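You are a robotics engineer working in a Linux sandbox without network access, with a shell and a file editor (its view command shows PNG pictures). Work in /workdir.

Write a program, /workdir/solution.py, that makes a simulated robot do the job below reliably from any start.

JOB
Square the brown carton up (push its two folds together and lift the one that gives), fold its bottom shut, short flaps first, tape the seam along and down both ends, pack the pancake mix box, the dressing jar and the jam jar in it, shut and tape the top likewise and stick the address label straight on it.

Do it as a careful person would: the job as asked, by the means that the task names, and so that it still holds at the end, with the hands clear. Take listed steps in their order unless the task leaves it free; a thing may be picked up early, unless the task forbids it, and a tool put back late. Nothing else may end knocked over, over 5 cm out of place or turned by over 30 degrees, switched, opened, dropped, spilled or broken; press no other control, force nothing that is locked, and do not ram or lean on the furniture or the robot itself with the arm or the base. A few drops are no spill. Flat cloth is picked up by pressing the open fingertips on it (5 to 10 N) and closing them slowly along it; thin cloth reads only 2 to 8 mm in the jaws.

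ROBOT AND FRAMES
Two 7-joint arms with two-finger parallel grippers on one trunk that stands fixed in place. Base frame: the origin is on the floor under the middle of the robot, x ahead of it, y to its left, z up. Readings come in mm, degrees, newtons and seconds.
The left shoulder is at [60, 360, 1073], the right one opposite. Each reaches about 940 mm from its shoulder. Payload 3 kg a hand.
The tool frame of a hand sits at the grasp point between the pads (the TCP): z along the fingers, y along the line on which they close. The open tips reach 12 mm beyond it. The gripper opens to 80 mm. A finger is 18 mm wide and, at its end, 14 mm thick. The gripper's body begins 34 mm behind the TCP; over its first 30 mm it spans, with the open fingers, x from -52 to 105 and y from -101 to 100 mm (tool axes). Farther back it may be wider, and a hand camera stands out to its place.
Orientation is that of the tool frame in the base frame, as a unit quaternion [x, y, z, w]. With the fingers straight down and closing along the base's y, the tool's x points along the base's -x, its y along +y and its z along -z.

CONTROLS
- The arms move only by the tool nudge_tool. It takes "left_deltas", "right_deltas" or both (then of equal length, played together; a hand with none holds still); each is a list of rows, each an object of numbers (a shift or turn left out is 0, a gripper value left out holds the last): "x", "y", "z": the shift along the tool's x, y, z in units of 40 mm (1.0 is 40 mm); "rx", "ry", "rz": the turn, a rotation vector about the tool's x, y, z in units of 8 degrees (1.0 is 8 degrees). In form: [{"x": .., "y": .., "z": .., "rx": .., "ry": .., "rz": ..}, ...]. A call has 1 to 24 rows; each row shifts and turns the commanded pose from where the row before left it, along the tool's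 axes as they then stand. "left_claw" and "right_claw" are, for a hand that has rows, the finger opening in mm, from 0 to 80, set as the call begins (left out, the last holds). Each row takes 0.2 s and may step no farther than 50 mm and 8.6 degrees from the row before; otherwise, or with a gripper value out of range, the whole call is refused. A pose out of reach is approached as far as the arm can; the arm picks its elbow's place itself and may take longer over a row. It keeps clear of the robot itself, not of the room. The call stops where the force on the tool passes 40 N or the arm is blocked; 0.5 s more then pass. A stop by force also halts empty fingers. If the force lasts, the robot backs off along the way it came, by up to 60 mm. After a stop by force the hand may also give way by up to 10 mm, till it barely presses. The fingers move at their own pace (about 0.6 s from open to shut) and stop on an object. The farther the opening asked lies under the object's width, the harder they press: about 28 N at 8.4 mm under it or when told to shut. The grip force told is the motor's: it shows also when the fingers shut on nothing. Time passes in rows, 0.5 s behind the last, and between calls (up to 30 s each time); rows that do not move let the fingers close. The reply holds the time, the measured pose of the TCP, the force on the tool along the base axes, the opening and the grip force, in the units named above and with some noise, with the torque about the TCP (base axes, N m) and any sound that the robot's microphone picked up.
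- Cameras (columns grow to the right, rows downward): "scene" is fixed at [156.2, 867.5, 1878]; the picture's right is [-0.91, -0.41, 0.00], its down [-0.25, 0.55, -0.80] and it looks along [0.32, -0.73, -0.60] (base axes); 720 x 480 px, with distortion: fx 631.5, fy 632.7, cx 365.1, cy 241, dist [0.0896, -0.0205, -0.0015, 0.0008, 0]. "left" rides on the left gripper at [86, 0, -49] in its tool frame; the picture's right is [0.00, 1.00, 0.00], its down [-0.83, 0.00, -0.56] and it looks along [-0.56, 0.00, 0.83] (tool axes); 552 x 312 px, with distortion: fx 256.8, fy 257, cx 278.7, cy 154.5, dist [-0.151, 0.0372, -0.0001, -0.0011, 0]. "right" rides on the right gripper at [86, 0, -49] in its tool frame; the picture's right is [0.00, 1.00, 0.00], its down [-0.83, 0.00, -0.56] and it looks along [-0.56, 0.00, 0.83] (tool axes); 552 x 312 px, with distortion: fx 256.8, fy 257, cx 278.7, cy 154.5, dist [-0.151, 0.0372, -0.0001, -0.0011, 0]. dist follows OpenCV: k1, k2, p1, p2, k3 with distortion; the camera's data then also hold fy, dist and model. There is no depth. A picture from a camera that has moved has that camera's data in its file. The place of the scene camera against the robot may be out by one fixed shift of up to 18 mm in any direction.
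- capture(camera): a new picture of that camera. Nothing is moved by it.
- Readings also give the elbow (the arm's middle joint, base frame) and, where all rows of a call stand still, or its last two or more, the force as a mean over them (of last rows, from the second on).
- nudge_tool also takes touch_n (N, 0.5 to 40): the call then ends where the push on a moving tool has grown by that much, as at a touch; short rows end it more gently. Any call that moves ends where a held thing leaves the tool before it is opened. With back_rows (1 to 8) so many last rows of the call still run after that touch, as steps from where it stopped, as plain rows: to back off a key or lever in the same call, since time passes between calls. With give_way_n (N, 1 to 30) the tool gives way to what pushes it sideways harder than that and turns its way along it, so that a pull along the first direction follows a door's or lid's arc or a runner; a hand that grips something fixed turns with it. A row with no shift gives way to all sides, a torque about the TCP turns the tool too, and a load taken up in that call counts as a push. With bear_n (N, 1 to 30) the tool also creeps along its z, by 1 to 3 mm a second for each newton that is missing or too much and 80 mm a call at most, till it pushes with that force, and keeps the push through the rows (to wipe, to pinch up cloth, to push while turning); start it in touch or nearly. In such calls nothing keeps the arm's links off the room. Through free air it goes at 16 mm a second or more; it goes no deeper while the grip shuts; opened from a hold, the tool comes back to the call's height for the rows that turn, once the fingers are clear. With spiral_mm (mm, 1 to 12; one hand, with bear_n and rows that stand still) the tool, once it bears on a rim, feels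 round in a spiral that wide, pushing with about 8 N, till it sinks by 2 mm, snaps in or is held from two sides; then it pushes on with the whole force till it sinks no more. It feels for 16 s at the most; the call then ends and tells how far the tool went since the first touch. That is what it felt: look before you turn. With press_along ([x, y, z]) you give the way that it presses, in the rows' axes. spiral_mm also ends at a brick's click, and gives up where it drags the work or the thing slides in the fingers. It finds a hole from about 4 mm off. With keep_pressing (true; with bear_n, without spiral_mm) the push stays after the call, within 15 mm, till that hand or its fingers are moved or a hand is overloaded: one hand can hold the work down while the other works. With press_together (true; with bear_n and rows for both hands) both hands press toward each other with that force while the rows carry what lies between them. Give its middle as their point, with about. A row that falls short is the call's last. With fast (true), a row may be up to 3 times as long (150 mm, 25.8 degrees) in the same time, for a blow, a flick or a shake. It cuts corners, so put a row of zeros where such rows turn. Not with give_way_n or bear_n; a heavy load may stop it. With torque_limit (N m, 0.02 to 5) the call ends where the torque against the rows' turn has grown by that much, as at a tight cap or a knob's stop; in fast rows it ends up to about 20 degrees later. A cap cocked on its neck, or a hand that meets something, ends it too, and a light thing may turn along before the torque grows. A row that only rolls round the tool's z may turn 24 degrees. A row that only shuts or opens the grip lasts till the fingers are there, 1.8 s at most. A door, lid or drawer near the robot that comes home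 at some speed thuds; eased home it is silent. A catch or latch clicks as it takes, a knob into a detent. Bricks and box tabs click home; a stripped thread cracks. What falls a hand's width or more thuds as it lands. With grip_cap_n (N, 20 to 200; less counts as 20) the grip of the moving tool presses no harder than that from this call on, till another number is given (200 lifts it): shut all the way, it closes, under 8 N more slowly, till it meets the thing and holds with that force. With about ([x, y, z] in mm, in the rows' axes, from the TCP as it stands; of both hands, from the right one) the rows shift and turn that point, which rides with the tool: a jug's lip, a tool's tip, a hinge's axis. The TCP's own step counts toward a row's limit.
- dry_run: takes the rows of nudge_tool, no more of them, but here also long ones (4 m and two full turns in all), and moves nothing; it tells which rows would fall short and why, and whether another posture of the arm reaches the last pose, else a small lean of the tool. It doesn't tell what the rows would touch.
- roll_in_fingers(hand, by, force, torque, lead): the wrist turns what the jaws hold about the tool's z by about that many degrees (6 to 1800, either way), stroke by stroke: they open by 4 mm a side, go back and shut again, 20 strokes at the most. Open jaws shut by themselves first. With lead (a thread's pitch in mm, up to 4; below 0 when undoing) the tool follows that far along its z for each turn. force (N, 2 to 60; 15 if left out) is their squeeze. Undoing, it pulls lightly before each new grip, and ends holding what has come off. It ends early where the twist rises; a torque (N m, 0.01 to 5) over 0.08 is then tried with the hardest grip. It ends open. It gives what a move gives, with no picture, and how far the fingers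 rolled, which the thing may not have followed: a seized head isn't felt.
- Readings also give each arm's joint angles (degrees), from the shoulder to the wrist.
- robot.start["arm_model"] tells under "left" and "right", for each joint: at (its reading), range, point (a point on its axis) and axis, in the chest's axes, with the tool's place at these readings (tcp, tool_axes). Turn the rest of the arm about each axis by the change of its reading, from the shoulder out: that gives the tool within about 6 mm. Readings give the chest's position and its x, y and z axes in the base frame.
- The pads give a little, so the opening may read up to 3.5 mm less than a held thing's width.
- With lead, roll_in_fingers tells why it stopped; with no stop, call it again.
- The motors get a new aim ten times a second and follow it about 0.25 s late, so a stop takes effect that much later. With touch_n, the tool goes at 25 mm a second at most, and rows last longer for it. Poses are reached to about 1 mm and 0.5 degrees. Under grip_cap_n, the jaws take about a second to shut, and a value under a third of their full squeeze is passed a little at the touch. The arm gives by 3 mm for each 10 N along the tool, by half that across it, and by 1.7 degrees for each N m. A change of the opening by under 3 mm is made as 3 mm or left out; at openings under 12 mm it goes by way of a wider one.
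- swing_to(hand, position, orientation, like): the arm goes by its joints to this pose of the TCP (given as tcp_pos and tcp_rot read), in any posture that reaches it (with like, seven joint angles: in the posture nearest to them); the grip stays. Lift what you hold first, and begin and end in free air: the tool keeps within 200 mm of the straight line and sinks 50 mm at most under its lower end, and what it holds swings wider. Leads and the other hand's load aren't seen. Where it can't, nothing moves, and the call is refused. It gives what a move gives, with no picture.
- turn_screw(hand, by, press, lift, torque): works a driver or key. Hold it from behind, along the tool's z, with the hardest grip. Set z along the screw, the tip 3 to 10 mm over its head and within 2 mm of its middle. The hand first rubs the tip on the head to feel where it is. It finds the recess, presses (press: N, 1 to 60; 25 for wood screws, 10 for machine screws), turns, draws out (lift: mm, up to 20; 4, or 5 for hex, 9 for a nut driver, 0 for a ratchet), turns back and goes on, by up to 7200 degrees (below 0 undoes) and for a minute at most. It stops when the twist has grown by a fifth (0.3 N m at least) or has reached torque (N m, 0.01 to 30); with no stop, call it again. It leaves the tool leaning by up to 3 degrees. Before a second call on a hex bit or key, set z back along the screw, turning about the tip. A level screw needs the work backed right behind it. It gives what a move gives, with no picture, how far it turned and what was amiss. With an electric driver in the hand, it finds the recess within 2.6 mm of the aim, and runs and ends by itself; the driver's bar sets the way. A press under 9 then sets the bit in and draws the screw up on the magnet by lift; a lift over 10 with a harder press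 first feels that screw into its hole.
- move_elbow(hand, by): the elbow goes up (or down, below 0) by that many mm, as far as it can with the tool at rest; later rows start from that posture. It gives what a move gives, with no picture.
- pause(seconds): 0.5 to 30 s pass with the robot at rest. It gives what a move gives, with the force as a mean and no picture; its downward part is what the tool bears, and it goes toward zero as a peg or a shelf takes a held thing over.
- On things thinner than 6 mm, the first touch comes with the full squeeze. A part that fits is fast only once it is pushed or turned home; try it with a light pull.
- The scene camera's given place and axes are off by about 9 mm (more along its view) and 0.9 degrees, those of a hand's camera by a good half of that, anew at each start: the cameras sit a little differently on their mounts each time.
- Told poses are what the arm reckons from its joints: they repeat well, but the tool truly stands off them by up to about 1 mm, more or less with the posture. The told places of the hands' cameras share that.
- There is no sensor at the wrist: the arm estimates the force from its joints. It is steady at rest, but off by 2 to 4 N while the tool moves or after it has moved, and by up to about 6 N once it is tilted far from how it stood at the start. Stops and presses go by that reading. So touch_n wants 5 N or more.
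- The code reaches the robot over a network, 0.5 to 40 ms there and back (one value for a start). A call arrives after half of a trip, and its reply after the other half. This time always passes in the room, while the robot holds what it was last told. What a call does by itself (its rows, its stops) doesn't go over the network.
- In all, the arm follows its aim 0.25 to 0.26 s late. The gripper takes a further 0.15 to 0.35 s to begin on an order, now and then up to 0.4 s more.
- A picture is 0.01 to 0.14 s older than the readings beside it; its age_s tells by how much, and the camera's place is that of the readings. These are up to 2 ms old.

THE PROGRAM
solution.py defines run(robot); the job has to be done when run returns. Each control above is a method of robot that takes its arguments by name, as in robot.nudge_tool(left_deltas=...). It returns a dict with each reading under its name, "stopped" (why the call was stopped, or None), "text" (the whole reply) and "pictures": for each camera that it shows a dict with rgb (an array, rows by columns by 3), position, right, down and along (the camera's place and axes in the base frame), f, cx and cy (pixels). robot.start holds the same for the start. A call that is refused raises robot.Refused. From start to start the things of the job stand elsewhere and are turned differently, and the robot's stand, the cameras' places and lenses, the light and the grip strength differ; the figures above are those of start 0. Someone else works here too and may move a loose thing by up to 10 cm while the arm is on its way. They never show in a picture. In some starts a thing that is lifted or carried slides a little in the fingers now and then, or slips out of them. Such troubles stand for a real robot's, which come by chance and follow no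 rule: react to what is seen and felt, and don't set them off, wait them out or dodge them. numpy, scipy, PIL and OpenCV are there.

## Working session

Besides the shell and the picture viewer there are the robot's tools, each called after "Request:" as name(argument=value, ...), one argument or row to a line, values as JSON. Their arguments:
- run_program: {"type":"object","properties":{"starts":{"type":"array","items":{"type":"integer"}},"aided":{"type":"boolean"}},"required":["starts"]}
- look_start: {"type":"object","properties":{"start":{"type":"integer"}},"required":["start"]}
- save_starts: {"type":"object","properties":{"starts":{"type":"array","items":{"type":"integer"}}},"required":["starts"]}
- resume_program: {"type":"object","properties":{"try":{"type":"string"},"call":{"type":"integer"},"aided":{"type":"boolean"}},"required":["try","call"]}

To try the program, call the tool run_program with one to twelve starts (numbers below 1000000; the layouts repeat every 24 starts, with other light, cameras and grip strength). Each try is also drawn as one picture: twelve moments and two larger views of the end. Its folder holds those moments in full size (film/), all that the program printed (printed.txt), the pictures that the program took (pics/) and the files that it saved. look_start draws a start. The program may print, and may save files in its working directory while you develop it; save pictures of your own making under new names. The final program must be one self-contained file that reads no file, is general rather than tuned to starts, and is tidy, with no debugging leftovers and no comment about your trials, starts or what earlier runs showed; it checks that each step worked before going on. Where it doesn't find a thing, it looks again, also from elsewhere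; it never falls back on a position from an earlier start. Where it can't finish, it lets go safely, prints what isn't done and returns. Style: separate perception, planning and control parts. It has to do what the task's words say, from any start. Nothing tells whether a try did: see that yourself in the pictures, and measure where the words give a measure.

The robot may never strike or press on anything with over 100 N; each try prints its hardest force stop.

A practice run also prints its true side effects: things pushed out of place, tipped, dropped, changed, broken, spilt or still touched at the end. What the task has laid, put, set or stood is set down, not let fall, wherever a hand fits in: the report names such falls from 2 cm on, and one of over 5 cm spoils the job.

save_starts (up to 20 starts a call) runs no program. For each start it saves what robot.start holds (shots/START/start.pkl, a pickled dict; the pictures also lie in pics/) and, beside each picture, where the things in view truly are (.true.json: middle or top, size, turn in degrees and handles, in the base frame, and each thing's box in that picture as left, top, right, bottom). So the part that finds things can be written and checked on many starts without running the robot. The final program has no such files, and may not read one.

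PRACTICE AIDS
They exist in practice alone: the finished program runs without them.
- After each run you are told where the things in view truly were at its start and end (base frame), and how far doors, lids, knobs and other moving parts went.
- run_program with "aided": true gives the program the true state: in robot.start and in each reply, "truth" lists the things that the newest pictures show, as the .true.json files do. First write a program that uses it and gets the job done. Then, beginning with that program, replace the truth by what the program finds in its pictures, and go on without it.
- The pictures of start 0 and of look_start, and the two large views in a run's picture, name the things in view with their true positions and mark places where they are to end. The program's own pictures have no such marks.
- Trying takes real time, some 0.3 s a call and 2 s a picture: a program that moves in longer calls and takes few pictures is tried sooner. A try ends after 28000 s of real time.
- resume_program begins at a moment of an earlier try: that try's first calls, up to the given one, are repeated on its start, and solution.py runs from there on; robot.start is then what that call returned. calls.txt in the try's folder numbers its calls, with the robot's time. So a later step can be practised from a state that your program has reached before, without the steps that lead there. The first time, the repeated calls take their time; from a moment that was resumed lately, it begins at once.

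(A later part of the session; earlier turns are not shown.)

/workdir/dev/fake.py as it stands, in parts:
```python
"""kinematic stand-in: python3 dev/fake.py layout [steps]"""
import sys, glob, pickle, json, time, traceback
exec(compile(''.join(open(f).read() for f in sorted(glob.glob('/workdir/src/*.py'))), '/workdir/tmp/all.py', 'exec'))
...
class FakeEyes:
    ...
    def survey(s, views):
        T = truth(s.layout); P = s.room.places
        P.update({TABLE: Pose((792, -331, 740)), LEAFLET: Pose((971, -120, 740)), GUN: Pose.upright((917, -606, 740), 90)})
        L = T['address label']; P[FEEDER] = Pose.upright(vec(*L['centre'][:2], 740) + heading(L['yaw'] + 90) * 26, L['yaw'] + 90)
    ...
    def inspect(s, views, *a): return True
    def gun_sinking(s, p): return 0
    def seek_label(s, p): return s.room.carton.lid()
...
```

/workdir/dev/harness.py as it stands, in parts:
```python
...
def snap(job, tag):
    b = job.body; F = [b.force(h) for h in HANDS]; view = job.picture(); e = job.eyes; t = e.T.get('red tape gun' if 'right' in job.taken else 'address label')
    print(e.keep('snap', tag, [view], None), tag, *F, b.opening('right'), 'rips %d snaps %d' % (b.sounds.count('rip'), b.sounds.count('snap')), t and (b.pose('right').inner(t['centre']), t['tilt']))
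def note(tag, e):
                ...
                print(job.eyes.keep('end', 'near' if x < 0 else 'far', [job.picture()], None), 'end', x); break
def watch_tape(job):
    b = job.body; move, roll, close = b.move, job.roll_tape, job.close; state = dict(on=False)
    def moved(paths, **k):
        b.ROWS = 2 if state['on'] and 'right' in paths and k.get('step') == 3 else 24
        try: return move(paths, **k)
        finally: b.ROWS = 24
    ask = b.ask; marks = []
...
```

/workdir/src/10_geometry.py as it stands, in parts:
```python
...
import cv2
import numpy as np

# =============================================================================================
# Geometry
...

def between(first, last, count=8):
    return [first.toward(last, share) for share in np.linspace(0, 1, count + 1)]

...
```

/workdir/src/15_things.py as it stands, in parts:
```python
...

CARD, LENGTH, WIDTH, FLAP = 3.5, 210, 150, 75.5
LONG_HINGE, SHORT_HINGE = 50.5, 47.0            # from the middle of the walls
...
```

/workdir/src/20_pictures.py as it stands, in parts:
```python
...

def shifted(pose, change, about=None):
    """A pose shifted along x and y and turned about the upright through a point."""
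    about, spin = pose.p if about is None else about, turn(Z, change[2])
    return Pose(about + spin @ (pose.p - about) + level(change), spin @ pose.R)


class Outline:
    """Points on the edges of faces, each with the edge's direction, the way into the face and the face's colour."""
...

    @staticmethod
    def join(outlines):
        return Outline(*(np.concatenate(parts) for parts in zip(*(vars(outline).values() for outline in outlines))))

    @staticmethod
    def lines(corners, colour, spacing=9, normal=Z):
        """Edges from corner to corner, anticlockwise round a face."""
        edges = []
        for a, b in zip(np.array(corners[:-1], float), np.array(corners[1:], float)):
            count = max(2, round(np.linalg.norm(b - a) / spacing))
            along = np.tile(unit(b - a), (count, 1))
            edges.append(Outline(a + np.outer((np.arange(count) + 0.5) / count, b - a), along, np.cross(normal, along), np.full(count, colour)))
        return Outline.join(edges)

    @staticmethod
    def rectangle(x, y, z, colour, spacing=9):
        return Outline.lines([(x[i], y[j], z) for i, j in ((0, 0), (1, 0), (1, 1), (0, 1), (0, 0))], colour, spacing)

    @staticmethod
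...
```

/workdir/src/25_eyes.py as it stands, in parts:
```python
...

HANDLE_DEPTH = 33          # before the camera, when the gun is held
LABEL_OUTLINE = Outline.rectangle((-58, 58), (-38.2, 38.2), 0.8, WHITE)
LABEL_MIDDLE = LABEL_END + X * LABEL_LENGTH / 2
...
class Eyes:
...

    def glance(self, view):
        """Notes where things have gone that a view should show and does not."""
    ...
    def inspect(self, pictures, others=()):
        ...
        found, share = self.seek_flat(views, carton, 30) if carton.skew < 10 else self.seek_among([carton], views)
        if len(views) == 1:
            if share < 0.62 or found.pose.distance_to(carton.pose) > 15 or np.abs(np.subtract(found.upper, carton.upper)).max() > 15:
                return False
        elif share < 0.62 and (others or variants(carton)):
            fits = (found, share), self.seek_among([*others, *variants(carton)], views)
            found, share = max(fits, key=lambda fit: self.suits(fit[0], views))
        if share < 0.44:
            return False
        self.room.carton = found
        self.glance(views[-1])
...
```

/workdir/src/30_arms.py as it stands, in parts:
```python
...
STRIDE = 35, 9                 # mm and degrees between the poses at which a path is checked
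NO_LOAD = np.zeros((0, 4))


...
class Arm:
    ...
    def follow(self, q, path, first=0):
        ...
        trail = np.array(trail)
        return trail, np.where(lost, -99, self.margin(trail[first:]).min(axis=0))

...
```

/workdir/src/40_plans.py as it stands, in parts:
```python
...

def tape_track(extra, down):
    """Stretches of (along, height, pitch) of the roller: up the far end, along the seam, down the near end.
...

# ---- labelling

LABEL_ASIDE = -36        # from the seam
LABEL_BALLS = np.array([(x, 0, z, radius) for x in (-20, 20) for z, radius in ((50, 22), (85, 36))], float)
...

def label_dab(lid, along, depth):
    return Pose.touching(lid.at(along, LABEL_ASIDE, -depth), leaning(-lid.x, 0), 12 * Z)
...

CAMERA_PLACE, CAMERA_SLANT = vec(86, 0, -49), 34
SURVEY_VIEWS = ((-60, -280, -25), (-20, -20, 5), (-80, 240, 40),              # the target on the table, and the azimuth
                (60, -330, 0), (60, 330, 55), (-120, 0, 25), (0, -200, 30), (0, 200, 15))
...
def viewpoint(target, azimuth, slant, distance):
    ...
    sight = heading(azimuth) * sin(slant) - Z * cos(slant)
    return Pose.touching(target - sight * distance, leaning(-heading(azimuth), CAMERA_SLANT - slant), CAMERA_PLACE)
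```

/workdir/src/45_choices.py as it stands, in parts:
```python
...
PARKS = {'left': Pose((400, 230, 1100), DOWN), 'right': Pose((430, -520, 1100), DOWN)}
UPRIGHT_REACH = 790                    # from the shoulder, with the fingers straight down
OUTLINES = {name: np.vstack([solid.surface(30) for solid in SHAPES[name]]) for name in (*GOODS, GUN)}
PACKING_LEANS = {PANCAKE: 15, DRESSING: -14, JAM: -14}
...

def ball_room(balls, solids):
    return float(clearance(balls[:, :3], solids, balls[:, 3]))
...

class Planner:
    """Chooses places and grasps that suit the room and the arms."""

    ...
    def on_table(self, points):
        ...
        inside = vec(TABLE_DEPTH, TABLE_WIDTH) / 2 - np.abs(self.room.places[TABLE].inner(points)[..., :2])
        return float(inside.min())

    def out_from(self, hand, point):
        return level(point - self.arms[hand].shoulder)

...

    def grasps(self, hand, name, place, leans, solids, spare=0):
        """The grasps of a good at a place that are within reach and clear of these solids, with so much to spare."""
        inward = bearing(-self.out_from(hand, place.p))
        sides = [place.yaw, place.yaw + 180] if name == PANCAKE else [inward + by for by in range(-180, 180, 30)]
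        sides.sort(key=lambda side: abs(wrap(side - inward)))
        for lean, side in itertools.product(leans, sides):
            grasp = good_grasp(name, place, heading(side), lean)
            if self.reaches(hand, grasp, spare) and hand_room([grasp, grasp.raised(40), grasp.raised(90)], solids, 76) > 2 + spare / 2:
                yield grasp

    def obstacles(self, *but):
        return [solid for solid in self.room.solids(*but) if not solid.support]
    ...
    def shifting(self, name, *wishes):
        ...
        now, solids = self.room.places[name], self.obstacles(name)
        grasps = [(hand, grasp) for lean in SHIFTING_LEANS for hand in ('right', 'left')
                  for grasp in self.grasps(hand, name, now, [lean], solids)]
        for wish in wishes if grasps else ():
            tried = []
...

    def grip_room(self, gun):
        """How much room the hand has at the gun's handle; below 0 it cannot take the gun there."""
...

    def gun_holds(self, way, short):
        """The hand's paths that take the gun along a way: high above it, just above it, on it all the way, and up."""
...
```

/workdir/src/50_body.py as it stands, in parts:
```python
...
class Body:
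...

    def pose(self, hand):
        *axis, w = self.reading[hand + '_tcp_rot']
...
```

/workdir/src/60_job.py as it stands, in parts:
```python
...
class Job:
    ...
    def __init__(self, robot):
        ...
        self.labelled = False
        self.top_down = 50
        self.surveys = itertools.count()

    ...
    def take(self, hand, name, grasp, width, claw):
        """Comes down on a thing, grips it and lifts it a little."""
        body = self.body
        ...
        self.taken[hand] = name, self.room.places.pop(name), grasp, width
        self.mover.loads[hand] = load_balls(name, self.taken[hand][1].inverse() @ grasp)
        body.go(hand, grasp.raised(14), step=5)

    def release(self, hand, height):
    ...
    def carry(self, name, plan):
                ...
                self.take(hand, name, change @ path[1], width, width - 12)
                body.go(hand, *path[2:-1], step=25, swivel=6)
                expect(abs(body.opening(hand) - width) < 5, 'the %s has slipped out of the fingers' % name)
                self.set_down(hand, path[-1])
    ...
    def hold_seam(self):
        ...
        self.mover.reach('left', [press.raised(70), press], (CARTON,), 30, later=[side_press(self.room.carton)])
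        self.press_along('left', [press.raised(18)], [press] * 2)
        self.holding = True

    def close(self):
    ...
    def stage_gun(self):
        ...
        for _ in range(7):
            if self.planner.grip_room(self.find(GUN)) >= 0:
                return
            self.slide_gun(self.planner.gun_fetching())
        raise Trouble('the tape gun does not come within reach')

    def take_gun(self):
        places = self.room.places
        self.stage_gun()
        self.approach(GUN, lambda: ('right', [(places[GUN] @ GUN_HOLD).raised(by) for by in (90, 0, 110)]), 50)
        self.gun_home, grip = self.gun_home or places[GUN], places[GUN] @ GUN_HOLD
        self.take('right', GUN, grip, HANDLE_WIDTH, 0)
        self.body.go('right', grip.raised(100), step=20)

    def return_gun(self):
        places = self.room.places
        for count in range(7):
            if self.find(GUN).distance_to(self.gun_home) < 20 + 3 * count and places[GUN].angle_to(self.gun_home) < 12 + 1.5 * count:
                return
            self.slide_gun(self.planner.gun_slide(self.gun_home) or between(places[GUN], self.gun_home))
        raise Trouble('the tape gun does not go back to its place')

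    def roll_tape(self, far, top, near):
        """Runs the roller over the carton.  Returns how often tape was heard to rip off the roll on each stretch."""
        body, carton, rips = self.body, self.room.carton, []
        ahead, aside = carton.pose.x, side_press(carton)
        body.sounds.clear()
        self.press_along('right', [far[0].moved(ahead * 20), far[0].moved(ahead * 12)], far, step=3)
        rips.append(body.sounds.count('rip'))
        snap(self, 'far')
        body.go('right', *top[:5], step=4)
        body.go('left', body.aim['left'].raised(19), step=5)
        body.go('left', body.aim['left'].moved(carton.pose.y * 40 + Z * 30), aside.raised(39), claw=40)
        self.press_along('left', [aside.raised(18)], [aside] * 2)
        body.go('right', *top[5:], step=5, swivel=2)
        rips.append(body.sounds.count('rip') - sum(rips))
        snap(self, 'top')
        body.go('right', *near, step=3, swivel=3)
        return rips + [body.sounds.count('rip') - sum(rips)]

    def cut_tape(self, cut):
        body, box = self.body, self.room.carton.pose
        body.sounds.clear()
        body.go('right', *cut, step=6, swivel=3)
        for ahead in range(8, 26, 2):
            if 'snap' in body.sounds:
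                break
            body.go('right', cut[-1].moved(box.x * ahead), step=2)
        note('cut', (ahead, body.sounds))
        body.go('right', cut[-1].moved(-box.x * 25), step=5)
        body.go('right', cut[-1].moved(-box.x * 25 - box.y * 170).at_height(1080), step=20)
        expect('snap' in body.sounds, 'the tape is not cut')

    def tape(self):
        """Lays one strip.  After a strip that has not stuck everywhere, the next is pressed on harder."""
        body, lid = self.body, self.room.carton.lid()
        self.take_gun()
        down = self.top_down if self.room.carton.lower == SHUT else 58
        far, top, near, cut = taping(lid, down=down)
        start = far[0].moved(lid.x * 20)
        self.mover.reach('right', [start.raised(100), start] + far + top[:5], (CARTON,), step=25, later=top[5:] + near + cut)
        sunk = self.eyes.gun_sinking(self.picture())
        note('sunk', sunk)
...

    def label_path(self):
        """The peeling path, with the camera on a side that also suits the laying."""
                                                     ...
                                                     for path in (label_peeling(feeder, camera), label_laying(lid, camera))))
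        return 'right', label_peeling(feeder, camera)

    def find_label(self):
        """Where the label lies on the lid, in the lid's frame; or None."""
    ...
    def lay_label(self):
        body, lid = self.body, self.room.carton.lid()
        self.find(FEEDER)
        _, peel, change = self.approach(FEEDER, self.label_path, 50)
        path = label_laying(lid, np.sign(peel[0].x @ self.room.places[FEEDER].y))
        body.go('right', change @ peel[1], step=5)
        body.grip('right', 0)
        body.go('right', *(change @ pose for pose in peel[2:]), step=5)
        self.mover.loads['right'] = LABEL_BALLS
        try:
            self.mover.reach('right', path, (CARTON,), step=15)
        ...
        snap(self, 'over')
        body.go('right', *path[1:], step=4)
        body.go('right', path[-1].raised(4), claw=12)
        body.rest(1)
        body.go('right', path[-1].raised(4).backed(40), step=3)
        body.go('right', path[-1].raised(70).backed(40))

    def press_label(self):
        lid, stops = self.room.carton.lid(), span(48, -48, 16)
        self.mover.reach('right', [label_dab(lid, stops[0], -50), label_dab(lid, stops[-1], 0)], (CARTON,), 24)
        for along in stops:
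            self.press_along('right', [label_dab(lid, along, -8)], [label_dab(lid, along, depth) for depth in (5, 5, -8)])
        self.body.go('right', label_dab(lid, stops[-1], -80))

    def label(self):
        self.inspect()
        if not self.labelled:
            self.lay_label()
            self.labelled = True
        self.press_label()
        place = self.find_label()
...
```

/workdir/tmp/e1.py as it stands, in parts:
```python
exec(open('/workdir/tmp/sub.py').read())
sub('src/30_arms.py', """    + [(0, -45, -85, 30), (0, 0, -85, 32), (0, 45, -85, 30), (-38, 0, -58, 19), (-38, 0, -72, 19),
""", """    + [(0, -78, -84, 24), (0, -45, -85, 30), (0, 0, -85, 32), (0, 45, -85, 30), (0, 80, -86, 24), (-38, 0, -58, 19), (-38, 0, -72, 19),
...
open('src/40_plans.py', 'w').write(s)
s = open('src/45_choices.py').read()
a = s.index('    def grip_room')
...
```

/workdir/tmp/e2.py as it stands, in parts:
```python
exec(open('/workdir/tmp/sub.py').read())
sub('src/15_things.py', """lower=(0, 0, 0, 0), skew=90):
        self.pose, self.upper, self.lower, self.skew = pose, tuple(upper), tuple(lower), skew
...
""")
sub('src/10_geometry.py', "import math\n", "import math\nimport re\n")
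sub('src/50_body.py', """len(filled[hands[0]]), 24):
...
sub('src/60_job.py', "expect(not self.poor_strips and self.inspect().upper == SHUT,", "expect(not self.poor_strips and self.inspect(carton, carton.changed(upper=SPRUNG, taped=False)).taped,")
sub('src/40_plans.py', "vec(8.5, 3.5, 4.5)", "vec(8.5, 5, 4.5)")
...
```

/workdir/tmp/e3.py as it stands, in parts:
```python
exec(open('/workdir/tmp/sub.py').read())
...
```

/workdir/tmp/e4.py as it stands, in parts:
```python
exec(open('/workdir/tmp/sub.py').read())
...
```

```bash
cd /workdir && cat tmp/sub.py && cat > tmp/e.py <<'E'
exec(open('/workdir/tmp/sub.py').read())
G,P,C,J,A,EY,PI='src/10_geometry.py','src/40_plans.py','src/45_choices.py','src/60_job.py','src/30_arms.py','src/25_eyes.py','src/20_pictures.py'
sub(G,'import numpy as np\n','import numpy as np\nfrom scipy import sparse\n')
shifted='''def shifted(pose, change, about=None):
    """A pose shifted along x and y and turned about the upright through a point."""
    about, spin = pose.p if about is None else about, turn(Z, change[2])
    return Pose(about + spin @ (pose.p - about) + level(change), spin @ pose.R)


'''
sub(PI,shifted,'')
sub(G,'def between(first',shifted+'def between(first')
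sub(A,'self.margin(trail[first:]).min(axis=0))','self.margin(trail[first:]).min(axis=0, initial=180))')
sub(C,'''class Planner:
''','''class Slides:
    """The easiest ways by which the gun slides and turns, on a grid of places round the one it has."""

    STEPS, HALF = vec(10, 10, 8), np.array((36, 36, 16))

    def __init__(self, start, solids, toll):
        """toll tells for places of the gun's knob how much they are to be avoided."""
        self.start, self.knob, shape = start, start.outer(GUN_HUB), 2 * self.HALF + 1
        self.changes = (np.indices(shape).reshape(3, -1).T - self.HALF) * self.STEPS
        self.gaps = self.measure(solids)
        tolls = 1 + (np.maximum(16 - self.gaps, 0) / 4) ** 3 + toll(self.knob + self.changes * (1, 1, 0))
        tolls[(np.abs(self.changes) == self.HALF * self.STEPS).any(axis=1)] = 1e4
        moves = np.array([move for move in itertools.product((-1, 0, 1), repeat=3) if any(move)])
        lengths = np.linalg.norm(moves * self.STEPS * (1, 1, 2), axis=1)
        graph = sparse.spdiags(np.outer(lengths, tolls), moves @ (shape[1] * shape[2], shape[2], 1), len(tolls), len(tolls))
        self.costs, self.previous = sparse.csgraph.dijkstra(graph.tocsr(), indices=len(tolls) // 2, return_predecessors=True)

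    def measure(self, solids):
        """The gun's distance to the solids at each place, read from a map with 2 mm to the pixel."""
        free = np.ones((600, 600), np.uint8)
        for corners in (solid.corners() - self.knob for solid in solids):
            if corners[:, 2].min() < 10:
                cv2.fillConvexPoly(free, cv2.convexHull(np.rint(corners[:, 1::-1] / 2 + 300).astype(np.int32)), 0)
        distances, layers = 2 * cv2.distanceTransform(free, cv2.DIST_L2, 5) - 2, []
        for change in self.changes[:2 * self.HALF[2] + 1]:
            pixels = np.rint((shifted(self.start, change, self.knob).outer(OUTLINES[GUN]) - self.knob)[:, :2] / 2 + 300).astype(int)
            layers.append(np.min([distances[i:i + 361:5, j:j + 361:5] for i, j in np.unique(pixels, axis=0)], axis=0))
        return np.stack(layers, axis=-1).ravel()

    def place(self, cell):
        return shifted(self.start, self.changes[cell], self.knob)

    def carried(self, points, cells):
        """Where points of the gun are at each of these places."""
        changes, points = self.changes[cells], self.start.outer(points) - self.knob
        angles = np.radians(changes[:, 2, None, None])
        return (points * (1, 1, 0) * np.cos(angles) + np.cross(Z, points) * np.sin(angles) + points * Z
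                + self.knob + (changes * (1, 1, 0))[:, None])

    def nearest(self, place):
        change = (*(place.outer(GUN_HUB) - self.knob)[:2], wrap(place.yaw - self.start.yaw))
        return np.linalg.norm(self.changes - change, axis=1).argmin()

    def way(self, cell):
        """The places on the way to one of the grid, with the corners rounded."""
        cells = [cell]
        while self.previous[cells[-1]] >= 0:
            cells.append(self.previous[cells[-1]])
        changes = self.changes[cells[::-1]]
        changes[1:-1] = (changes[:-2] + changes[1:-1] + changes[2:]) / 3
        return [shifted(self.start, change, self.knob) for change in (*changes[:-1:2], changes[-1])]


class Planner:
''')
s=open(C).read()
a=s.index('    def grip_room(self, gun):'); b=s.index('    def gun_holds(')
s=s[:a]+'''    def grip_room(self, balls):
        """How much room the hand has at the gun's handle, from where GRIPPING_BALLS are; below 0 it cannot take the gun."""
        spare = UPRIGHT_REACH - 2 - np.linalg.norm((balls[..., 0, :] - self.arms['right'].shoulder)[..., :2], axis=-1)
        return np.minimum(spare, clearance(balls, self.obstacles(GUN), GRIPPING_BALLS[:, 3]) - 2)

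    def gun_ready(self):
        return self.grip_room(self.room.places[GUN].outer(GRIPPING_BALLS[:, :3])) >= 0

    def gun_slides(self):
        def toll(knobs):
            beyond = np.linalg.norm((knobs - self.arms['right'].shoulder)[:, :2], axis=1) - KNOB_REACH + 20
            return np.maximum(beyond, 0) / 10 + 100 * (self.on_table(knobs[:, None]) < 70)
        return Slides(self.room.places[GUN], self.obstacles(GUN), toll)

    def gun_returning(self, home):
        slides = self.gun_slides()
        way = slides.way(slides.nearest(home))
        return way[:max(1, len(way) - 1)] + [home]

    def gun_fetching(self):
        """The gun's slide to a near place with room to take it by the handle."""
        slides, arm = self.gun_slides(), self.arms['right']
        cells = np.flatnonzero((slides.costs < 2500) & (slides.gaps > 3) & (slides.costs > 0))
        cells = cells[np.linalg.norm(self.out_from('right', slides.carried([GUN_GRIP], cells)[:, 0]), axis=1) < UPRIGHT_REACH]
        cells = cells[np.argsort(slides.costs[cells])[:6000]]
        room = np.minimum(self.grip_room(slides.carried(GRIPPING_BALLS[:, :3], cells)), slides.gaps[cells])
        order, failed = np.argsort(slides.costs[cells] + 30 * np.maximum(14 - room, 0)), []
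        for cell in cells[order][room[order] > 3]:
            if len(failed) < 20 and slides.changes[cell, 2] not in failed:
                grip, way = slides.place(cell) @ GUN_HOLD, slides.way(cell)
                if arm.best_rating([grip.raised(90), grip], self.room.solids(GUN), finger_balls(50)) > 4 and any(self.gun_holds(way[-2:], 0)):
                    return way
                failed.append(slides.changes[cell, 2])
        raise Trouble('there is no room to take the tape gun')

'''+s[b:]
open(C,'w').write(s)
sub(C,'''def ball_room(balls''','''GRIPPING_BALLS = np.vstack([(*GUN_GRIP, 0), hand_balls([GUN_HOLD, GUN_HOLD.raised(60)], 50)])      # in the gun's frame


def ball_room(balls''')
sub(C,'''UPRIGHT_REACH = 790                    # from the shoulder, with the fingers straight down
''','''UPRIGHT_REACH, KNOB_REACH = 790, 900   # from the shoulder: with the fingers straight down, and to the gun's knob
''')
sub(C,'''        return float(inside.min())
''','''        return inside.min(axis=(-2, -1))
''')
sub(C,'''        return level(point - self.arms[hand].shoulder)''','''        return (point - self.arms[hand].shoulder) * (1, 1, 0)''')
sub(J,'''            if self.planner.grip_room(self.find(GUN)) >= 0:
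                return''','''            self.find(GUN)
            if self.planner.gun_ready():
                return''')
sub(J,'self.planner.gun_slide(self.gun_home) or between(places[GUN], self.gun_home))','self.planner.gun_returning(self.gun_home))')
F='dev/fake.py'
sub(F,'''        T = truth(s.layout); P = s.room.places
''','''        S = pickle.load(open('/workdir/dev/surveys.pkl', 'rb')).get(s.layout); rs = np.random.RandomState(int(os.environ.get('SEED', 0))); j = lambda: rs.normal(0, 1, 3) * (1.5, 1.5, 0.4) * ('SEED' in os.environ)
        if S:
            s.room.places.update({n: shifted(Pose(*P), j()) for n, P in S['places'].items()}); c = S['carton']; s.room.carton = Carton(shifted(Pose(*c['pose']), j()), skew=c['skew']); return True
        T = truth(s.layout); P = s.room.places
''')
sub(F,'import sys, glob','import os, sys, glob')
E
python3 tmp/e.py && cat > tmp/a.py <<'E'
exec(open('/workdir/dev/fake.py').read().split("if __name__")[0]); exec(open('/workdir/dev/top.py').read())
ims=[]
for run,n in (('082_start5',10),('082_start5',12),('082_start9',10),('082_start0',10),('082_start17',10),('082_start3',10)):
    r,job=from_look(run,n); p=job.planner; t=time.time(); way=p.gun_fetching()
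    print(run,'%.1fs'%(time.time()-t),len(way),way[0].p,round(way[0].yaw),way[-1].p,round(way[-1].yaw),p.grip_room(way[-1].outer(GRIPPING_BALLS[:,:3])),[round(gap(GUN,w,p.obstacles(GUN))) for w in way])
    ims.append(top(job.room,[(GUN,w) for w in way[2:-1:3]+way[-1:]],hand_balls([way[-1]@GUN_HOLD],50)))
show(ims)
E
OMP_NUM_THREADS=1 python3 tmp/a.py
```

```text
import os; os.chdir('/workdir')
def sub(f,a,b,n=1):
    s=open(f).read(); assert a in s,(f,a); open(f,'w').write(s.replace(a,b,n))
082_start5 1.9s 9 [ 951. -592.  740.] 88 [ 751. -721.  740.] 24 20.094449185259805 [25, 45, 63, 85, 71, 55, 41, 28, 25]
082_start5 1.0s 10 [ 873. -563.  740.] 103 [ 793. -423.  740.] 103 14.461553969435158 [8, 19, 15, 24, 20, 21, 21, 22, 21, 23]
082_start9 0.8s 13 [ 916. -607.  740.] 90 [ 816. -367.  740.] 90 14.089237407310861 [63, 63, 48, 41, 33, 25, 20, 20, 20, 20, 20, 19, 17]
082_start0 0.9s 9 [ 886. -615.  740.] 82 [ 802. -464.  740.] 90 14.979101588039349 [48, 37, 22, 6, 16, 22, 20, 20, 21]
082_start17 2.1s 8 [ 919. -606.  740.] 90 [ 799. -466.  740.] 90 17.50544668988823 [62, 65, 49, 42, 35, 25, 23, 31]
082_start3 1.2s 10 [ 926. -597.  740.] 95 [ 801. -425.  740.] 103 14.51019718534019 [49, 47, 42, 32, 27, 23, 19, 39, 33, 25]
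```

View /workdir/tmp/m.png

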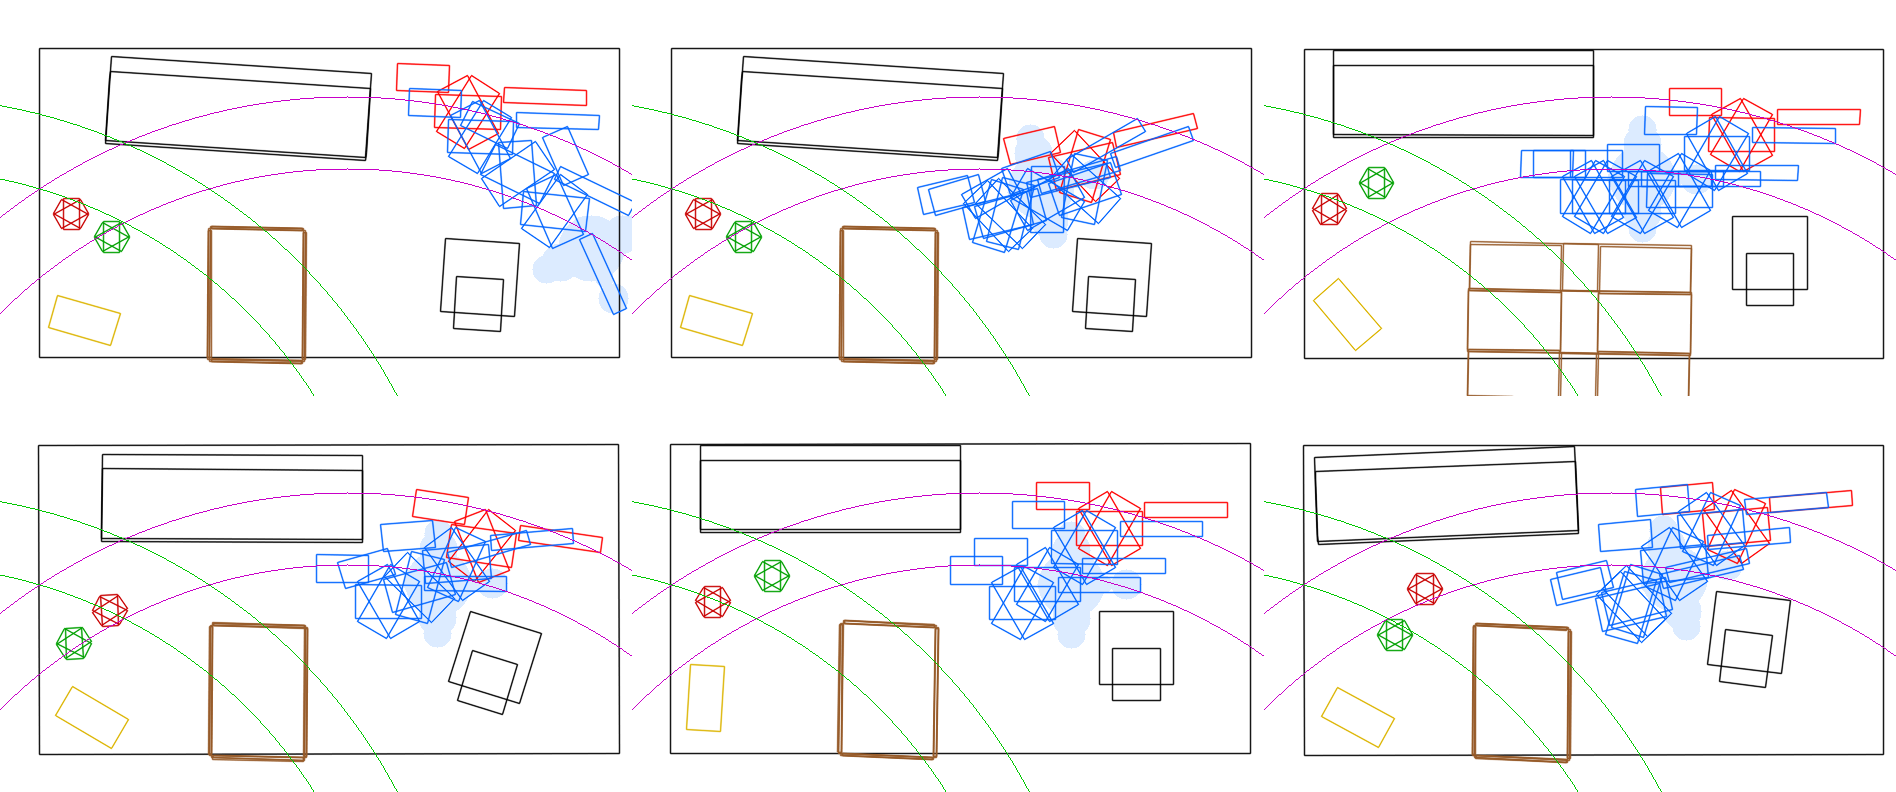

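```bash
cd /workdir && cat > tmp/e.py <<'E'
exec(open('/workdir/tmp/sub.py').read())
G,P,C,J,A,EY,PI='src/10_geometry.py','src/40_plans.py','src/45_choices.py','src/60_job.py','src/30_arms.py','src/25_eyes.py','src/20_pictures.py'
sub(C,'100 * (self.on_table(knobs[:, None]) < 70)','np.maximum(110 - self.on_table(knobs[:, None]), 0)')
# goods
sub(C,'''    def grasps(self, hand, name, place, leans, solids, spare=0):
        """The grasps of a good at a place that are within reach and clear of these solids, with so much to spare."""
        inward = bearing(-self.out_from(hand, place.p))
        sides = [place.yaw, place.yaw + 180] if name == PANCAKE else [inward + by for by in range(-180, 180, 30)]
        sides.sort(key=lambda side: abs(wrap(side - inward)))
        for lean, side in itertools.product(leans, sides):
            grasp = good_grasp(name, place, heading(side), lean)
''','''    def grasps(self, hand, name, place, leans, solids, spare=0, along=0):
        """The grasps of a good at a place that are within reach and clear of these solids, with so much to spare."""
        inward = bearing(-self.out_from(hand, place.p))
        sides = [place.yaw, place.yaw + 180] if name == PANCAKE else [inward + by for by in range(-180, 180, 20)]
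        sides.sort(key=lambda side: abs(wrap(side - inward)))
        for lean, side in itertools.product(leans, sides):
            grasp = good_grasp(name, place.moved(place.x * along), heading(side), lean)
''')
sub(C,'''        grasps = [(hand, grasp) for lean in SHIFTING_LEANS for hand in ('right', 'left')
                  for grasp in self.grasps(hand, name, now, [lean], solids)]
''','''        grasps = self.any_grasps(name, solids)
''')
sub(C,'''    def obstacles(self, *but):''','''    def any_grasps(self, name, solids):
        """The hands and grasps for shifting a good.  The pancake box is taken off its middle only if need be."""
        for offsets in ((0,), (-20, 20), (-32, 32)) if name == PANCAKE else ((0,),):
            found = [(hand, grasp) for lean in SHIFTING_LEANS for hand in ('right', 'left') for along in offsets
                     for grasp in self.grasps(hand, name, self.room.places[name], [lean], solids, along=along)]
            if found:
                break
        return found

    def obstacles(self, *but):''')
# label
sub(P,'LABEL_ASIDE = -36        # from the seam','LABEL_ASIDE = 36         # from the seam')
sub(P,'''def label_dab(''','''def label_pin(lid, depth):
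    """The shut left fingertips on the far part of the label, with the hand leaning out of the right one's way."""
    R = leaning(lid.y, -45) @ turn(Z, 90)
    return Pose.touching(lid.at(36, LABEL_ASIDE, -depth), R, vec(0, -14 * np.sign(R[2, 1]), 12))


def label_dab(''')
sub(J,'''        body.go('right', *path[1:], step=4)
        body.go('right', path[-1].raised(4), claw=12)
        body.rest(1)
        body.go('right', path[-1].raised(4).backed(40), step=3)
        body.go('right', path[-1].raised(70).backed(40))
''','''        body.go('right', *path[1:], step=4)
        self.labelled = True
        pin, away = label_pin(lid, 5), label_pin(lid, -50).moved(lid.y * 50)
        self.mover.reach('left', [away, pin], (CARTON,), 0)
        self.press_along('left', [label_pin(lid, -25), label_pin(lid, -12)], [pin] * 2)
        snap(self, 'pinned')
        body.go('right', path[-1].raised(4), claw=12)
        body.rest(1)
        body.go('right', path[-1].raised(4).backed(40), step=3)
        body.go('right', path[-1].raised(70).backed(60), step=10)
        snap(self, 'left')
        body.go('left', label_pin(lid, -25), away, step=10)
        self.park('left')
''')
sub(J,'''            self.lay_label()
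            self.labelled = True
''','''            self.lay_label()
''')
sub(J,'''        self.find(FEEDER)
        _, peel, change = self.approach(FEEDER, self.label_path, 50)
        path = label_laying(lid, np.sign(peel[0].x @ self.room.places[FEEDER].y))
        body.go('right', change @ peel[1], step=5)
        body.grip('right', 0)
        body.go('right', *(change @ pose for pose in peel[2:]), step=5)
''','''        self.find(FEEDER)
        peel = self.planner.peeling()
        self.mover.reach('right', peel, (FEEDER,), 50)
        path = label_laying(lid, np.sign(peel[0].x @ self.room.places[FEEDER].y))
        body.go('right', peel[1], step=5)
        body.grip('right', 0)
        body.go('right', *peel[2:], step=5)
''')
s=open(J).read(); a=s.index('    def label_path(self):'); b=s.index('    def find_label'); s=s[:a]+s[b:]; open(J,'w').write(s)
open(C,'a').write('''
    # ---- the label

    def peeling(self):
        """The path that peels the label off, with the camera on a side that also suits the laying."""
        feeder, lid = self.room.places[FEEDER], self.room.carton.lid()
        arm, solids = self.arms['right'], self.room.solids(FEEDER, CARTON)
        camera = max((-1, 1), key=lambda camera: min(arm.best_rating(path, solids, finger_balls(0))
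                                                     for path in (label_peeling(feeder, camera), label_laying(lid, camera))))
        return label_peeling(feeder, camera)

''')
E
python3 tmp/e.py; sed -n 1,3p src/50_body.py; grep -B1 -A3 "r   labe" runs/082_start9/log.txt | cut -c1-150 | head
```

```text
# =============================================================================================
# Control: moving the arms
# =============================================================================================
   79 t1698   cart 136/143 [ 650.2 -212.5] -2.5 [90 90 90 90] 92.2 err[-0.7 -1.2 -0.2] true 90 90 90 90 skew 88.3  
   80 t1702 r   labe 41/42 [ 713.4 -615.9] 0 err(0.4 -0.9 -0.0)  
   81 t1707 r MISS  [ 713.4 -615.9] 0 err(0.4 -0.9 -0.0)  
   82 t1712 r   labe 42/42 [ 713.3 -616.3] 0 err(0.3 -1.3 -0.0)  
   83 t1717 r MISS  [ 713.3 -616.3] 0 err(0.3 -1.3 -0.0)  
   84 t1737 over [-0.5  1.1  0.3] [ 1.1 -1.7  0.4] 0.2 rips 0 snaps 1 (array([ 0.6, -7.4, 60. ]), 55)
   85 t1792   cart 103/121 labe 0/22 [ 648.1 -212.5] -2.7 [90 90 90 90] 92.2 err[-0.4 -1.2 -0.2] true 90 90 90 90 skew 88.3  
```

```bash
cd /workdir && cat > tmp/e.py <<'E'
exec(open('/workdir/tmp/sub.py').read())
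G,P,C,J,A,EY,PI='src/10_geometry.py','src/40_plans.py','src/45_choices.py','src/60_job.py','src/30_arms.py','src/25_eyes.py','src/20_pictures.py'
sub(J,'''        peel = self.planner.peeling()
        self.mover.reach('right', peel, (FEEDER,), 50)
''','''        _, peel, change = self.approach(FEEDER, self.planner.peeling, 50)
''')
sub(J,'''        body.go('right', peel[1], step=5)
        body.grip('right', 0)
        body.go('right', *peel[2:], step=5)
''','''        body.go('right', change @ peel[1], step=5)
        body.grip('right', 0)
        body.go('right', *(change @ pose for pose in peel[2:]), step=5)
''')
sub(C,'        return label_peeling(feeder, camera)\n',"        return 'right', label_peeling(feeder, camera)\n")
# tape
s=open(P).read(); a=s.index('def tape_track('); b=s.index('# ---- labelling')
s=s[:a]+'''def tape_track(extra):
    """Stretches of (along, height, pitch) of the roller: up the far end, along the seam, down the near end.

    The roller is sent into the card, and farthest at the far end, where the gun yields most in the fingers."""
    end, (far_gap, top_gap, near_gap) = LENGTH / 2 + CARD, ROLLER_RADIUS - vec(8.5, 5, 4.5) - extra
    far = [(end + far_gap, height, 95) for height in (-44, -36, -28, -18, -9, 0)]
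    far += [(end + ramp(a, (0, 90), (far_gap, top_gap)) * cos(a), top_gap * sin(a), 95 - a * 20 / 90) for a in span(15, 90, 15)]
    top = [(along, top_gap, ramp(along, (-end, end), (35, 75))) for along in span(end, -end, 12)]
    near = [(-end - near_gap * sin(a), top_gap * cos(a), 35 - a * 50 / 90) for a in span(10, 90, 10)]
    near += [(-end - near_gap, height, -15) for height in (-8, -18, -28, -38, -48)]
    return far, top, near


def taping(lid, sunk=0, extra=0):
    """The hand's paths along the three stretches and for the cut, with a gun that has sunk so far out of the fingers.

    For the cut the roller backs off the near end and the handle rises, till the blade faces the wall."""
    tracks = *tape_track(extra), [(-135, -46, pitch) for pitch in span(-15, 55, 7)]
    return [[gun_pose(lid, *stop) @ GUN_HOLD.raised(sunk) for stop in track] for track in tracks]


'''+s[b:]
open(P,'w').write(s)
s=open(J).read(); a=s.index('    def take_gun(self):'); b=s.index('    def return_gun')
s=s[:a]+'''    def take_gun(self):
        """Returns how the gun lies in the fingers when they have just shut on it."""
        places = self.room.places
        self.stage_gun()
        self.approach(GUN, lambda: ('right', [(places[GUN] @ GUN_HOLD).raised(by) for by in (90, 0, 110)]), 50)
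        self.gun_home, grip = self.gun_home or places[GUN], places[GUN] @ GUN_HOLD
        self.take('right', GUN, grip, HANDLE_WIDTH, 0)
        seat = self.eyes.gun_seat(self.picture())
        snap(self, 'seat')
        self.body.go('right', grip.raised(14), step=5)
        self.body.go('right', grip.raised(100), step=20)
        return seat

    def bring_gun(self):
        """Brings the gun to the far end of the carton, anew if it slips.  Returns how far it has sunk out of the fingers."""
        lid = self.room.carton.lid()
        far, top, near, cut = taping(lid)
        start = far[0].moved(lid.x * 20)
        for tolerance in (4, 4, 6, 9):
            seat = self.take_gun()
            if abs(self.body.opening('right') - HANDLE_WIDTH) < 5:
                self.mover.reach('right', [start.raised(100), start] + far + top[:5], (CARTON,), step=25, later=top[5:] + near + cut)
                self.body.go('right', start, step=10)
                at_grip, at_roller = self.eyes.gun_seat(self.picture()) - seat
                note('sunk', (round(at_grip, 1), round(at_roller, 1), seat))
                snap(self, 'start')
                if abs(self.body.opening('right') - HANDLE_WIDTH) < 5 and abs(at_grip) < 8 and abs(at_roller - at_grip) < tolerance:
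                    return (at_grip + at_roller) / 2
                self.body.go('right', start.raised(100), step=20)
            self.put_back('right')
        raise Trouble('the tape gun does not stay in the fingers')

'''+s[b:]
a=s.index('    def roll_tape('); b=s.index('    # ---- labelling')
s=s[:a]+'''    def roll_tape(self, far, top, near):
        """Runs the roller over the carton.  Returns whether tape was heard to rip off the roll all the way, unbroken."""
        body, carton = self.body, self.room.carton
        ahead, aside = carton.pose.x, side_press(carton)
        body.hear()
        self.press_along('right', [far[0].moved(ahead * 12)], far[:3], step=3)
        first = body.hear()
        body.go('right', *far[3:], step=3)
        body.go('right', *top[:5], step=4)
        body.go('left', body.aim['left'].raised(19), step=5)
        body.go('left', body.aim['left'].moved(carton.pose.y * 40 + Z * 30), aside.raised(39), claw=40)
        self.press_along('left', [aside.raised(18)], [aside] * 2)
        body.go('right', *top[5:], step=5, swivel=2)
        body.go('right', *near[:-2], step=3, swivel=3)
        middle = body.hear()
        body.go('right', *near[-2:], step=3)
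        last = body.hear()
        note('rips', [''.join(w[0] for w in part) for part in (first, middle, last)])
        return 'rip' in first and middle.count('rip') >= 11 and 'snap' not in middle and 'rip' in last

    def cut_tape(self, cut):
        """Turns the blade to the near end and creeps on till the tape snaps.  Returns whether it did."""
        body, box = self.body, self.room.carton.pose
        body.go('right', *cut, step=6, swivel=3)
        for ahead in range(8, 30, 2):
            if 'snap' in body.sounds:
                break
            body.go('right', cut[-1].moved(box.x * ahead), step=2)
        note('cut', (ahead, body.sounds))
        body.go('right', cut[-1].moved(-box.x * 25), step=5)
        body.go('right', cut[-1].moved(-box.x * 25 - box.y * 170).at_height(1080), step=20)
        return 'snap' in body.hear()

    def tape(self):
        """Lays one strip.  After a strip that has not stuck everywhere, the next is pressed on harder."""
        body, lid = self.body, self.room.carton.lid()
        *tracks, cut = taping(lid, self.bring_gun(), 1.5 * self.poor_strips)
        stuck = self.roll_tape(*tracks)
        carton = self.room.carton = self.room.carton.changed(taped=True)
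        snap(self, 'near')
        severed = self.cut_tape(cut)
        body.go('left', body.aim['left'].moved(lid.y * 30 + Z * 60))
        self.holding = False
        self.park('left')
        self.put_back('right')
        self.poor_strips = 0 if stuck else self.poor_strips + 1
        expect(stuck and severed, 'the tape has not stuck all along the seam and down both ends')
        expect(self.inspect(carton, carton.changed(upper=SPRUNG, taped=False)).taped, 'the tape does not hold')

'''+s[b:]
open(J,'w').write(s)
sub(J,'        self.top_down = 50\n','')
sub(J,'''        self.mover.loads[hand] = load_balls(name, self.taken[hand][1].inverse() @ grasp)
        body.go(hand, grasp.raised(14), step=5)
''','''        self.mover.loads[hand] = load_balls(name, self.taken[hand][1].inverse() @ grasp)
''')
sub(J,'"""Comes down on a thing, grips it and lifts it a little."""','"""Comes down on a thing and grips it."""')
sub(J,'''                body.go(hand, *path[2:-1], step=25, swivel=6)
''','''                body.go(hand, body.aim[hand].raised(14), step=5)
                body.go(hand, *path[2:-1], step=25, swivel=6)
''')
sub(J,'''        self.press_along('left', [press.raised(18)], [press] * 2)
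        self.holding = True
''','''        expect(not self.body.go('left', press.raised(24), step=5, touch_n=12), 'the flaps are not shut')
        self.body.go('left', press, step=2)
        self.holding = True
''')
sub('src/50_body.py','''    def pose(self, hand):''','''    def hear(self):
        """The sounds of the tape since they were last asked for."""
        sounds, self.sounds = self.sounds, []
        return sounds

    def pose(self, hand):''')
s=open(EY).read(); a=s.index('    def gun_sinking('); b=s.index('    def glance(')
s=s[:a]+'''    @staticmethod
    def gun_seat(picture):
        """How far along the fingers the top of the held gun lies, at the grip and at the roller.

        Its handle passes right under the camera, and looks the narrower the farther off it is."""
        view = View(dict(picture, hiding=NO_LOAD), Pose((0, 0, 0)), np.zeros((0, 3)))
        edges = np.tanh(np.linalg.norm(cv2.Sobel(view.rgb, cv2.CV_32F, 1, 0, ksize=1), axis=2) / 0.3)
        shares = np.linspace(0, 1, 40)
        sights = Z + np.outer(1.08 * shares - 0.56, Y)
        choices, widths = np.array(list(itertools.product(span(0.16, 0.5, 0.002), span(0.08, 0.24, 0.002)))), 0
        for side in (-1, 1):
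            uv = view.project(sights + side * (choices @ [1 - shares, shares])[..., None] * X, Pose((0, 0, 0)))
            scores = cv2.remap(edges, uv.astype(np.float32), None, cv2.INTER_LINEAR) * (0.3 + view.share(RED, uv - (4 * side, 0)))
            widths += choices[scores.sum(axis=1).argmax()]
        first, last = CAMERA.outer(sights[[0, -1]] * (HANDLE_WIDTH - 1) / widths[:, None])
        return first[2] + (last[2] - first[2]) * (vec(0, GUN_GRIP[0] - GUN_ROLLER[0]) - first[0]) / (last[0] - first[0])

'''+s[b:]
open(EY,'w').write(s)
sub(EY,'HANDLE_DEPTH = 33          # before the camera, when the gun is held\n','')
sub(P,'CAMERA_PLACE, CAMERA_SLANT = vec(86, 0, -49), 34\n','')
sub(P,'CAMERA_SLANT - slant), CAMERA_PLACE)','CAMERA_SLANT - slant), CAMERA.p)')
sub(A,'NO_LOAD = np.zeros((0, 4))\n','')
sub('src/15_things.py','''CARD, LENGTH''','''CAMERA_SLANT = 34
CAMERA = Pose((86, 0, -49), turn(Y, -CAMERA_SLANT) @ turn(Z, 90))      # in the tool frame
NO_LOAD = np.zeros((0, 4))                      # lists of balls hold x, y, z and radius

CARD, LENGTH''')
sub(EY,'''        if len(views) == 1:
            if share < 0.62 or found.pose.distance_to(carton.pose) > 15 or np.abs(np.subtract(found.upper, carton.upper)).max() > 15:
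                return False
        elif share < 0.62 and (others or variants(carton)):
            fits = (found, share), self.seek_among([*others, *variants(carton)], views)
            found, share = max(fits, key=lambda fit: self.suits(fit[0], views))
        if share < 0.44:
            return False
''','''        others = [*others, *variants(carton)] if share < 0.62 and len(views) > 1 else others
        if others:
            found, share = max((found, share), self.seek_among(others, views), key=lambda fit: self.suits(fit[0], views))
        usual = share > 0.62 and found.pose.distance_to(carton.pose) < 15 and np.abs(np.subtract(found.upper, carton.upper)).max() < 15
        if share < 0.44 or len(views) == 1 and not usual:
            return False
''')
sub('dev/fake.py','def gun_sinking(s, p): return 0','def gun_seat(s, p): return np.zeros(2)')
s=open('dev/harness.py').read(); s=s[:s.index('def watch_tape(job):')]+'''def watch_tape(job):
    close = job.close
    def closed():
        close(); ends(job)
    closed.__name__ = 'close'; job.close = closed
'''
s=s.replace("'rips %d snaps %d' % (b.sounds.count('rip'), b.sounds.count('snap')), ","").replace("t and (b.pose('right').inner(t['centre']), t['tilt']))","t and ((b.pose('right') if 'right' in job.taken else job.room.carton.lid()).inner(t['centre']), t['tilt'], round(t['yaw'])))")
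open('dev/harness.py','w').write(s)
E
python3 tmp/e.py; cat > tmp/a.py <<'E'
exec(open('/workdir/dev/see.py').read())
print(CAMERA.R.T)
for d in sorted(glob.glob('runs/082_start*'))+['runs/078_start1','runs/078_start3','runs/078_start15']:
    row=''
    for l in open(d+'/log.txt'):
        m=re.match(r'\s*(\d+) t\d+ (far|top|near) \[.*?\] \[(.*?)\] ([\d.]+) .*array\(\[(.*?)\]\), (\d+)',l)
        if m:
            v=look(d+'/look%03d.pkl'%int(m.group(1)))['views'][0]
            a,b=Eyes.gun_seat(v)
            row+=' | z%4.1f %s: %5.1f %5.1f'%(float(m.group(5).split(',')[2]),m.group(6),a+14,b-a)
            if m.group(2)=='near': print('%-8s'%d[5:].replace('start',''),row); row=''
E
OMP_NUM_THREADS=1 python3 tmp/a.py; grep -n "cart" runs/082_start2/log.txt | tail -6 | cut -c1-200
```

```text
[[ 0.   1.   0. ]
 [-0.8  0.  -0.6]
 [-0.6  0.   0.8]]
082_0     | z 1.5 90:   0.7   1.4 | z 1.6 90:   1.0   1.8 | z 1.4 90:   0.7  -0.7
082_0     | z-1.3 90:  -1.4   1.3 | z-0.7 90:  -1.2   2.9 | z-1.0 90:  -1.0   4.3
082_1     | z-2.4 90:  -1.1  -1.0 | z-2.0 90:  -0.9   1.9 | z-2.5 90:  -0.8  -2.1
082_1     | z 3.3 90:   3.8   1.4 | z 3.1 90:   3.8   1.4 | z 3.5 90:   4.0   3.6
082_12    | z 1.3 90:  -5.7  -0.9 | z 1.7 90:  -5.8  -1.1 | z 1.4 90:  -6.2  -2.8
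082_14    | z 2.0 90:   0.2  -1.4 | z 2.2 90:  -0.8  -9.6 | z 2.2 90:  -2.0 -20.2
082_14    | z 1.2 90:   0.4   0.8 | z 1.3 90:   0.1   2.2 | z 1.5 90:  -1.5 -16.3
082_17    | z 0.4 90:  -2.1   0.3 | z-0.3 90:  -2.4  -0.6 | z-0.6 90:  -2.2  -3.2
082_17    | z 0.6 90:  -1.7   0.6 | z 0.5 90:  -1.6   0.9 | z 0.6 90:  -1.9   0.6
082_2     | z 2.0 91:   7.4  -1.6 | z 1.8 90:   7.5  -0.5 | z 2.5 90:   8.1  -1.1
082_2     | z 6.6 99:   6.0  30.3 | z 1.2 91:   6.0   6.3 | z 2.0 89:   6.6   5.8
082_3     | z 1.6 90:  -0.5  -1.2 | z 0.5 90:  -3.1  -9.8 | z 0.5 90:  -0.5  -3.4
082_3     | z 0.7 90:  -1.4  -1.6 | z 1.0 90:  -1.2  -0.7 | z 0.6 90:  -1.1  -1.0
082_8     | z 6.4 93:   9.1  10.7 | z 5.1 90:   8.8   0.9 | z 5.0 89:   9.3   5.9
082_8     | z 2.3 91:   6.0   0.4 | z 1.1 90:   5.9  -0.7 | z 0.5 90:   6.1  -3.2
082_8     | z 1.5 90:   6.1  -2.5 | z 1.3 90:   5.9  -1.4 | z 1.5 90:   6.7  -3.2
082_9     | z 2.4 90:   4.0  -0.2 | z 2.4 90:   3.9  -0.6 | z 2.4 90:   3.9  -1.6
082_9     | z 0.6 90:   2.0  -2.2 | z 1.3 90:   1.7  -2.5 | z 1.9 90:   2.9   2.5
078_1     | z 4.6 90:   5.1   0.6 | z 4.6 90:   5.8   2.4 | z 5.1 90:   5.1   0.3
078_1     | z-0.4 90:   0.8   2.6 | z 0.6 90:   0.3   1.6 | z-0.0 90:   0.4  -1.4
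078_1     | z 1.0 90:   1.7   2.5 | z 0.7 90:   1.8   3.4 | z 1.1 90:   1.6   3.0
078_3     | z 9.8 90:   8.0  -2.7 | z10.0 91:   8.5   0.8 | z 9.4 90:   8.1  -2.3
078_15    | z 3.4 90:  -1.4  -3.1 | z 3.3 90:  -0.7  -1.5 | z 2.6 90:  -1.2  -3.4
078_15    | z-0.3 91:  -5.2  -0.8 | z-1.2 90:  -5.0  -0.2 | z-0.6 90:  -4.3  -7.0
80:   61 t1228   cart 228/302 [ 648.1 -217.6] -0.6 [-9  1 -9  1] 91.6 err[ 0.3  0.2 -0.2] true -8 -1 -9 0 skew 89.0  
81:   62 t1262   cart 239/295 [ 646.6 -218.6] 0.3 [-8 56 -9  1] 91.6 err[-1.1 -0.8 -0.2] true -8 55 -9 0 skew 89.0  
82:   63 t1296   cart 247/272 [ 647.2 -217.7] -0.2 [-8 57 -9 56] 91.6 err[-0.4  0.2 -0.2] true -8 55 -9 55 skew 89.0  
83:   64 t1366   cart 103/105 [ 647.  -211.9] -2.1 [90 90 90 90] 91.6 err[-1.5  0.3 -0.3] true 90 90 90 - skew 89.0  
96:   72 t1548   cart 100/144 [ 647.4 -205.6] -2.6 [90 90 90 90] 91.6 err[-1.2  0.4 -0.2] true 34 87 36 87 skew 88.9  
101:   75 t1582   cart 99/143 [ 648.  -206.5] -2.5 [90 90 90 90] 91.6 err[-0.5  0.5 -0.2] true 34 87 36 87 skew 88.9  
```

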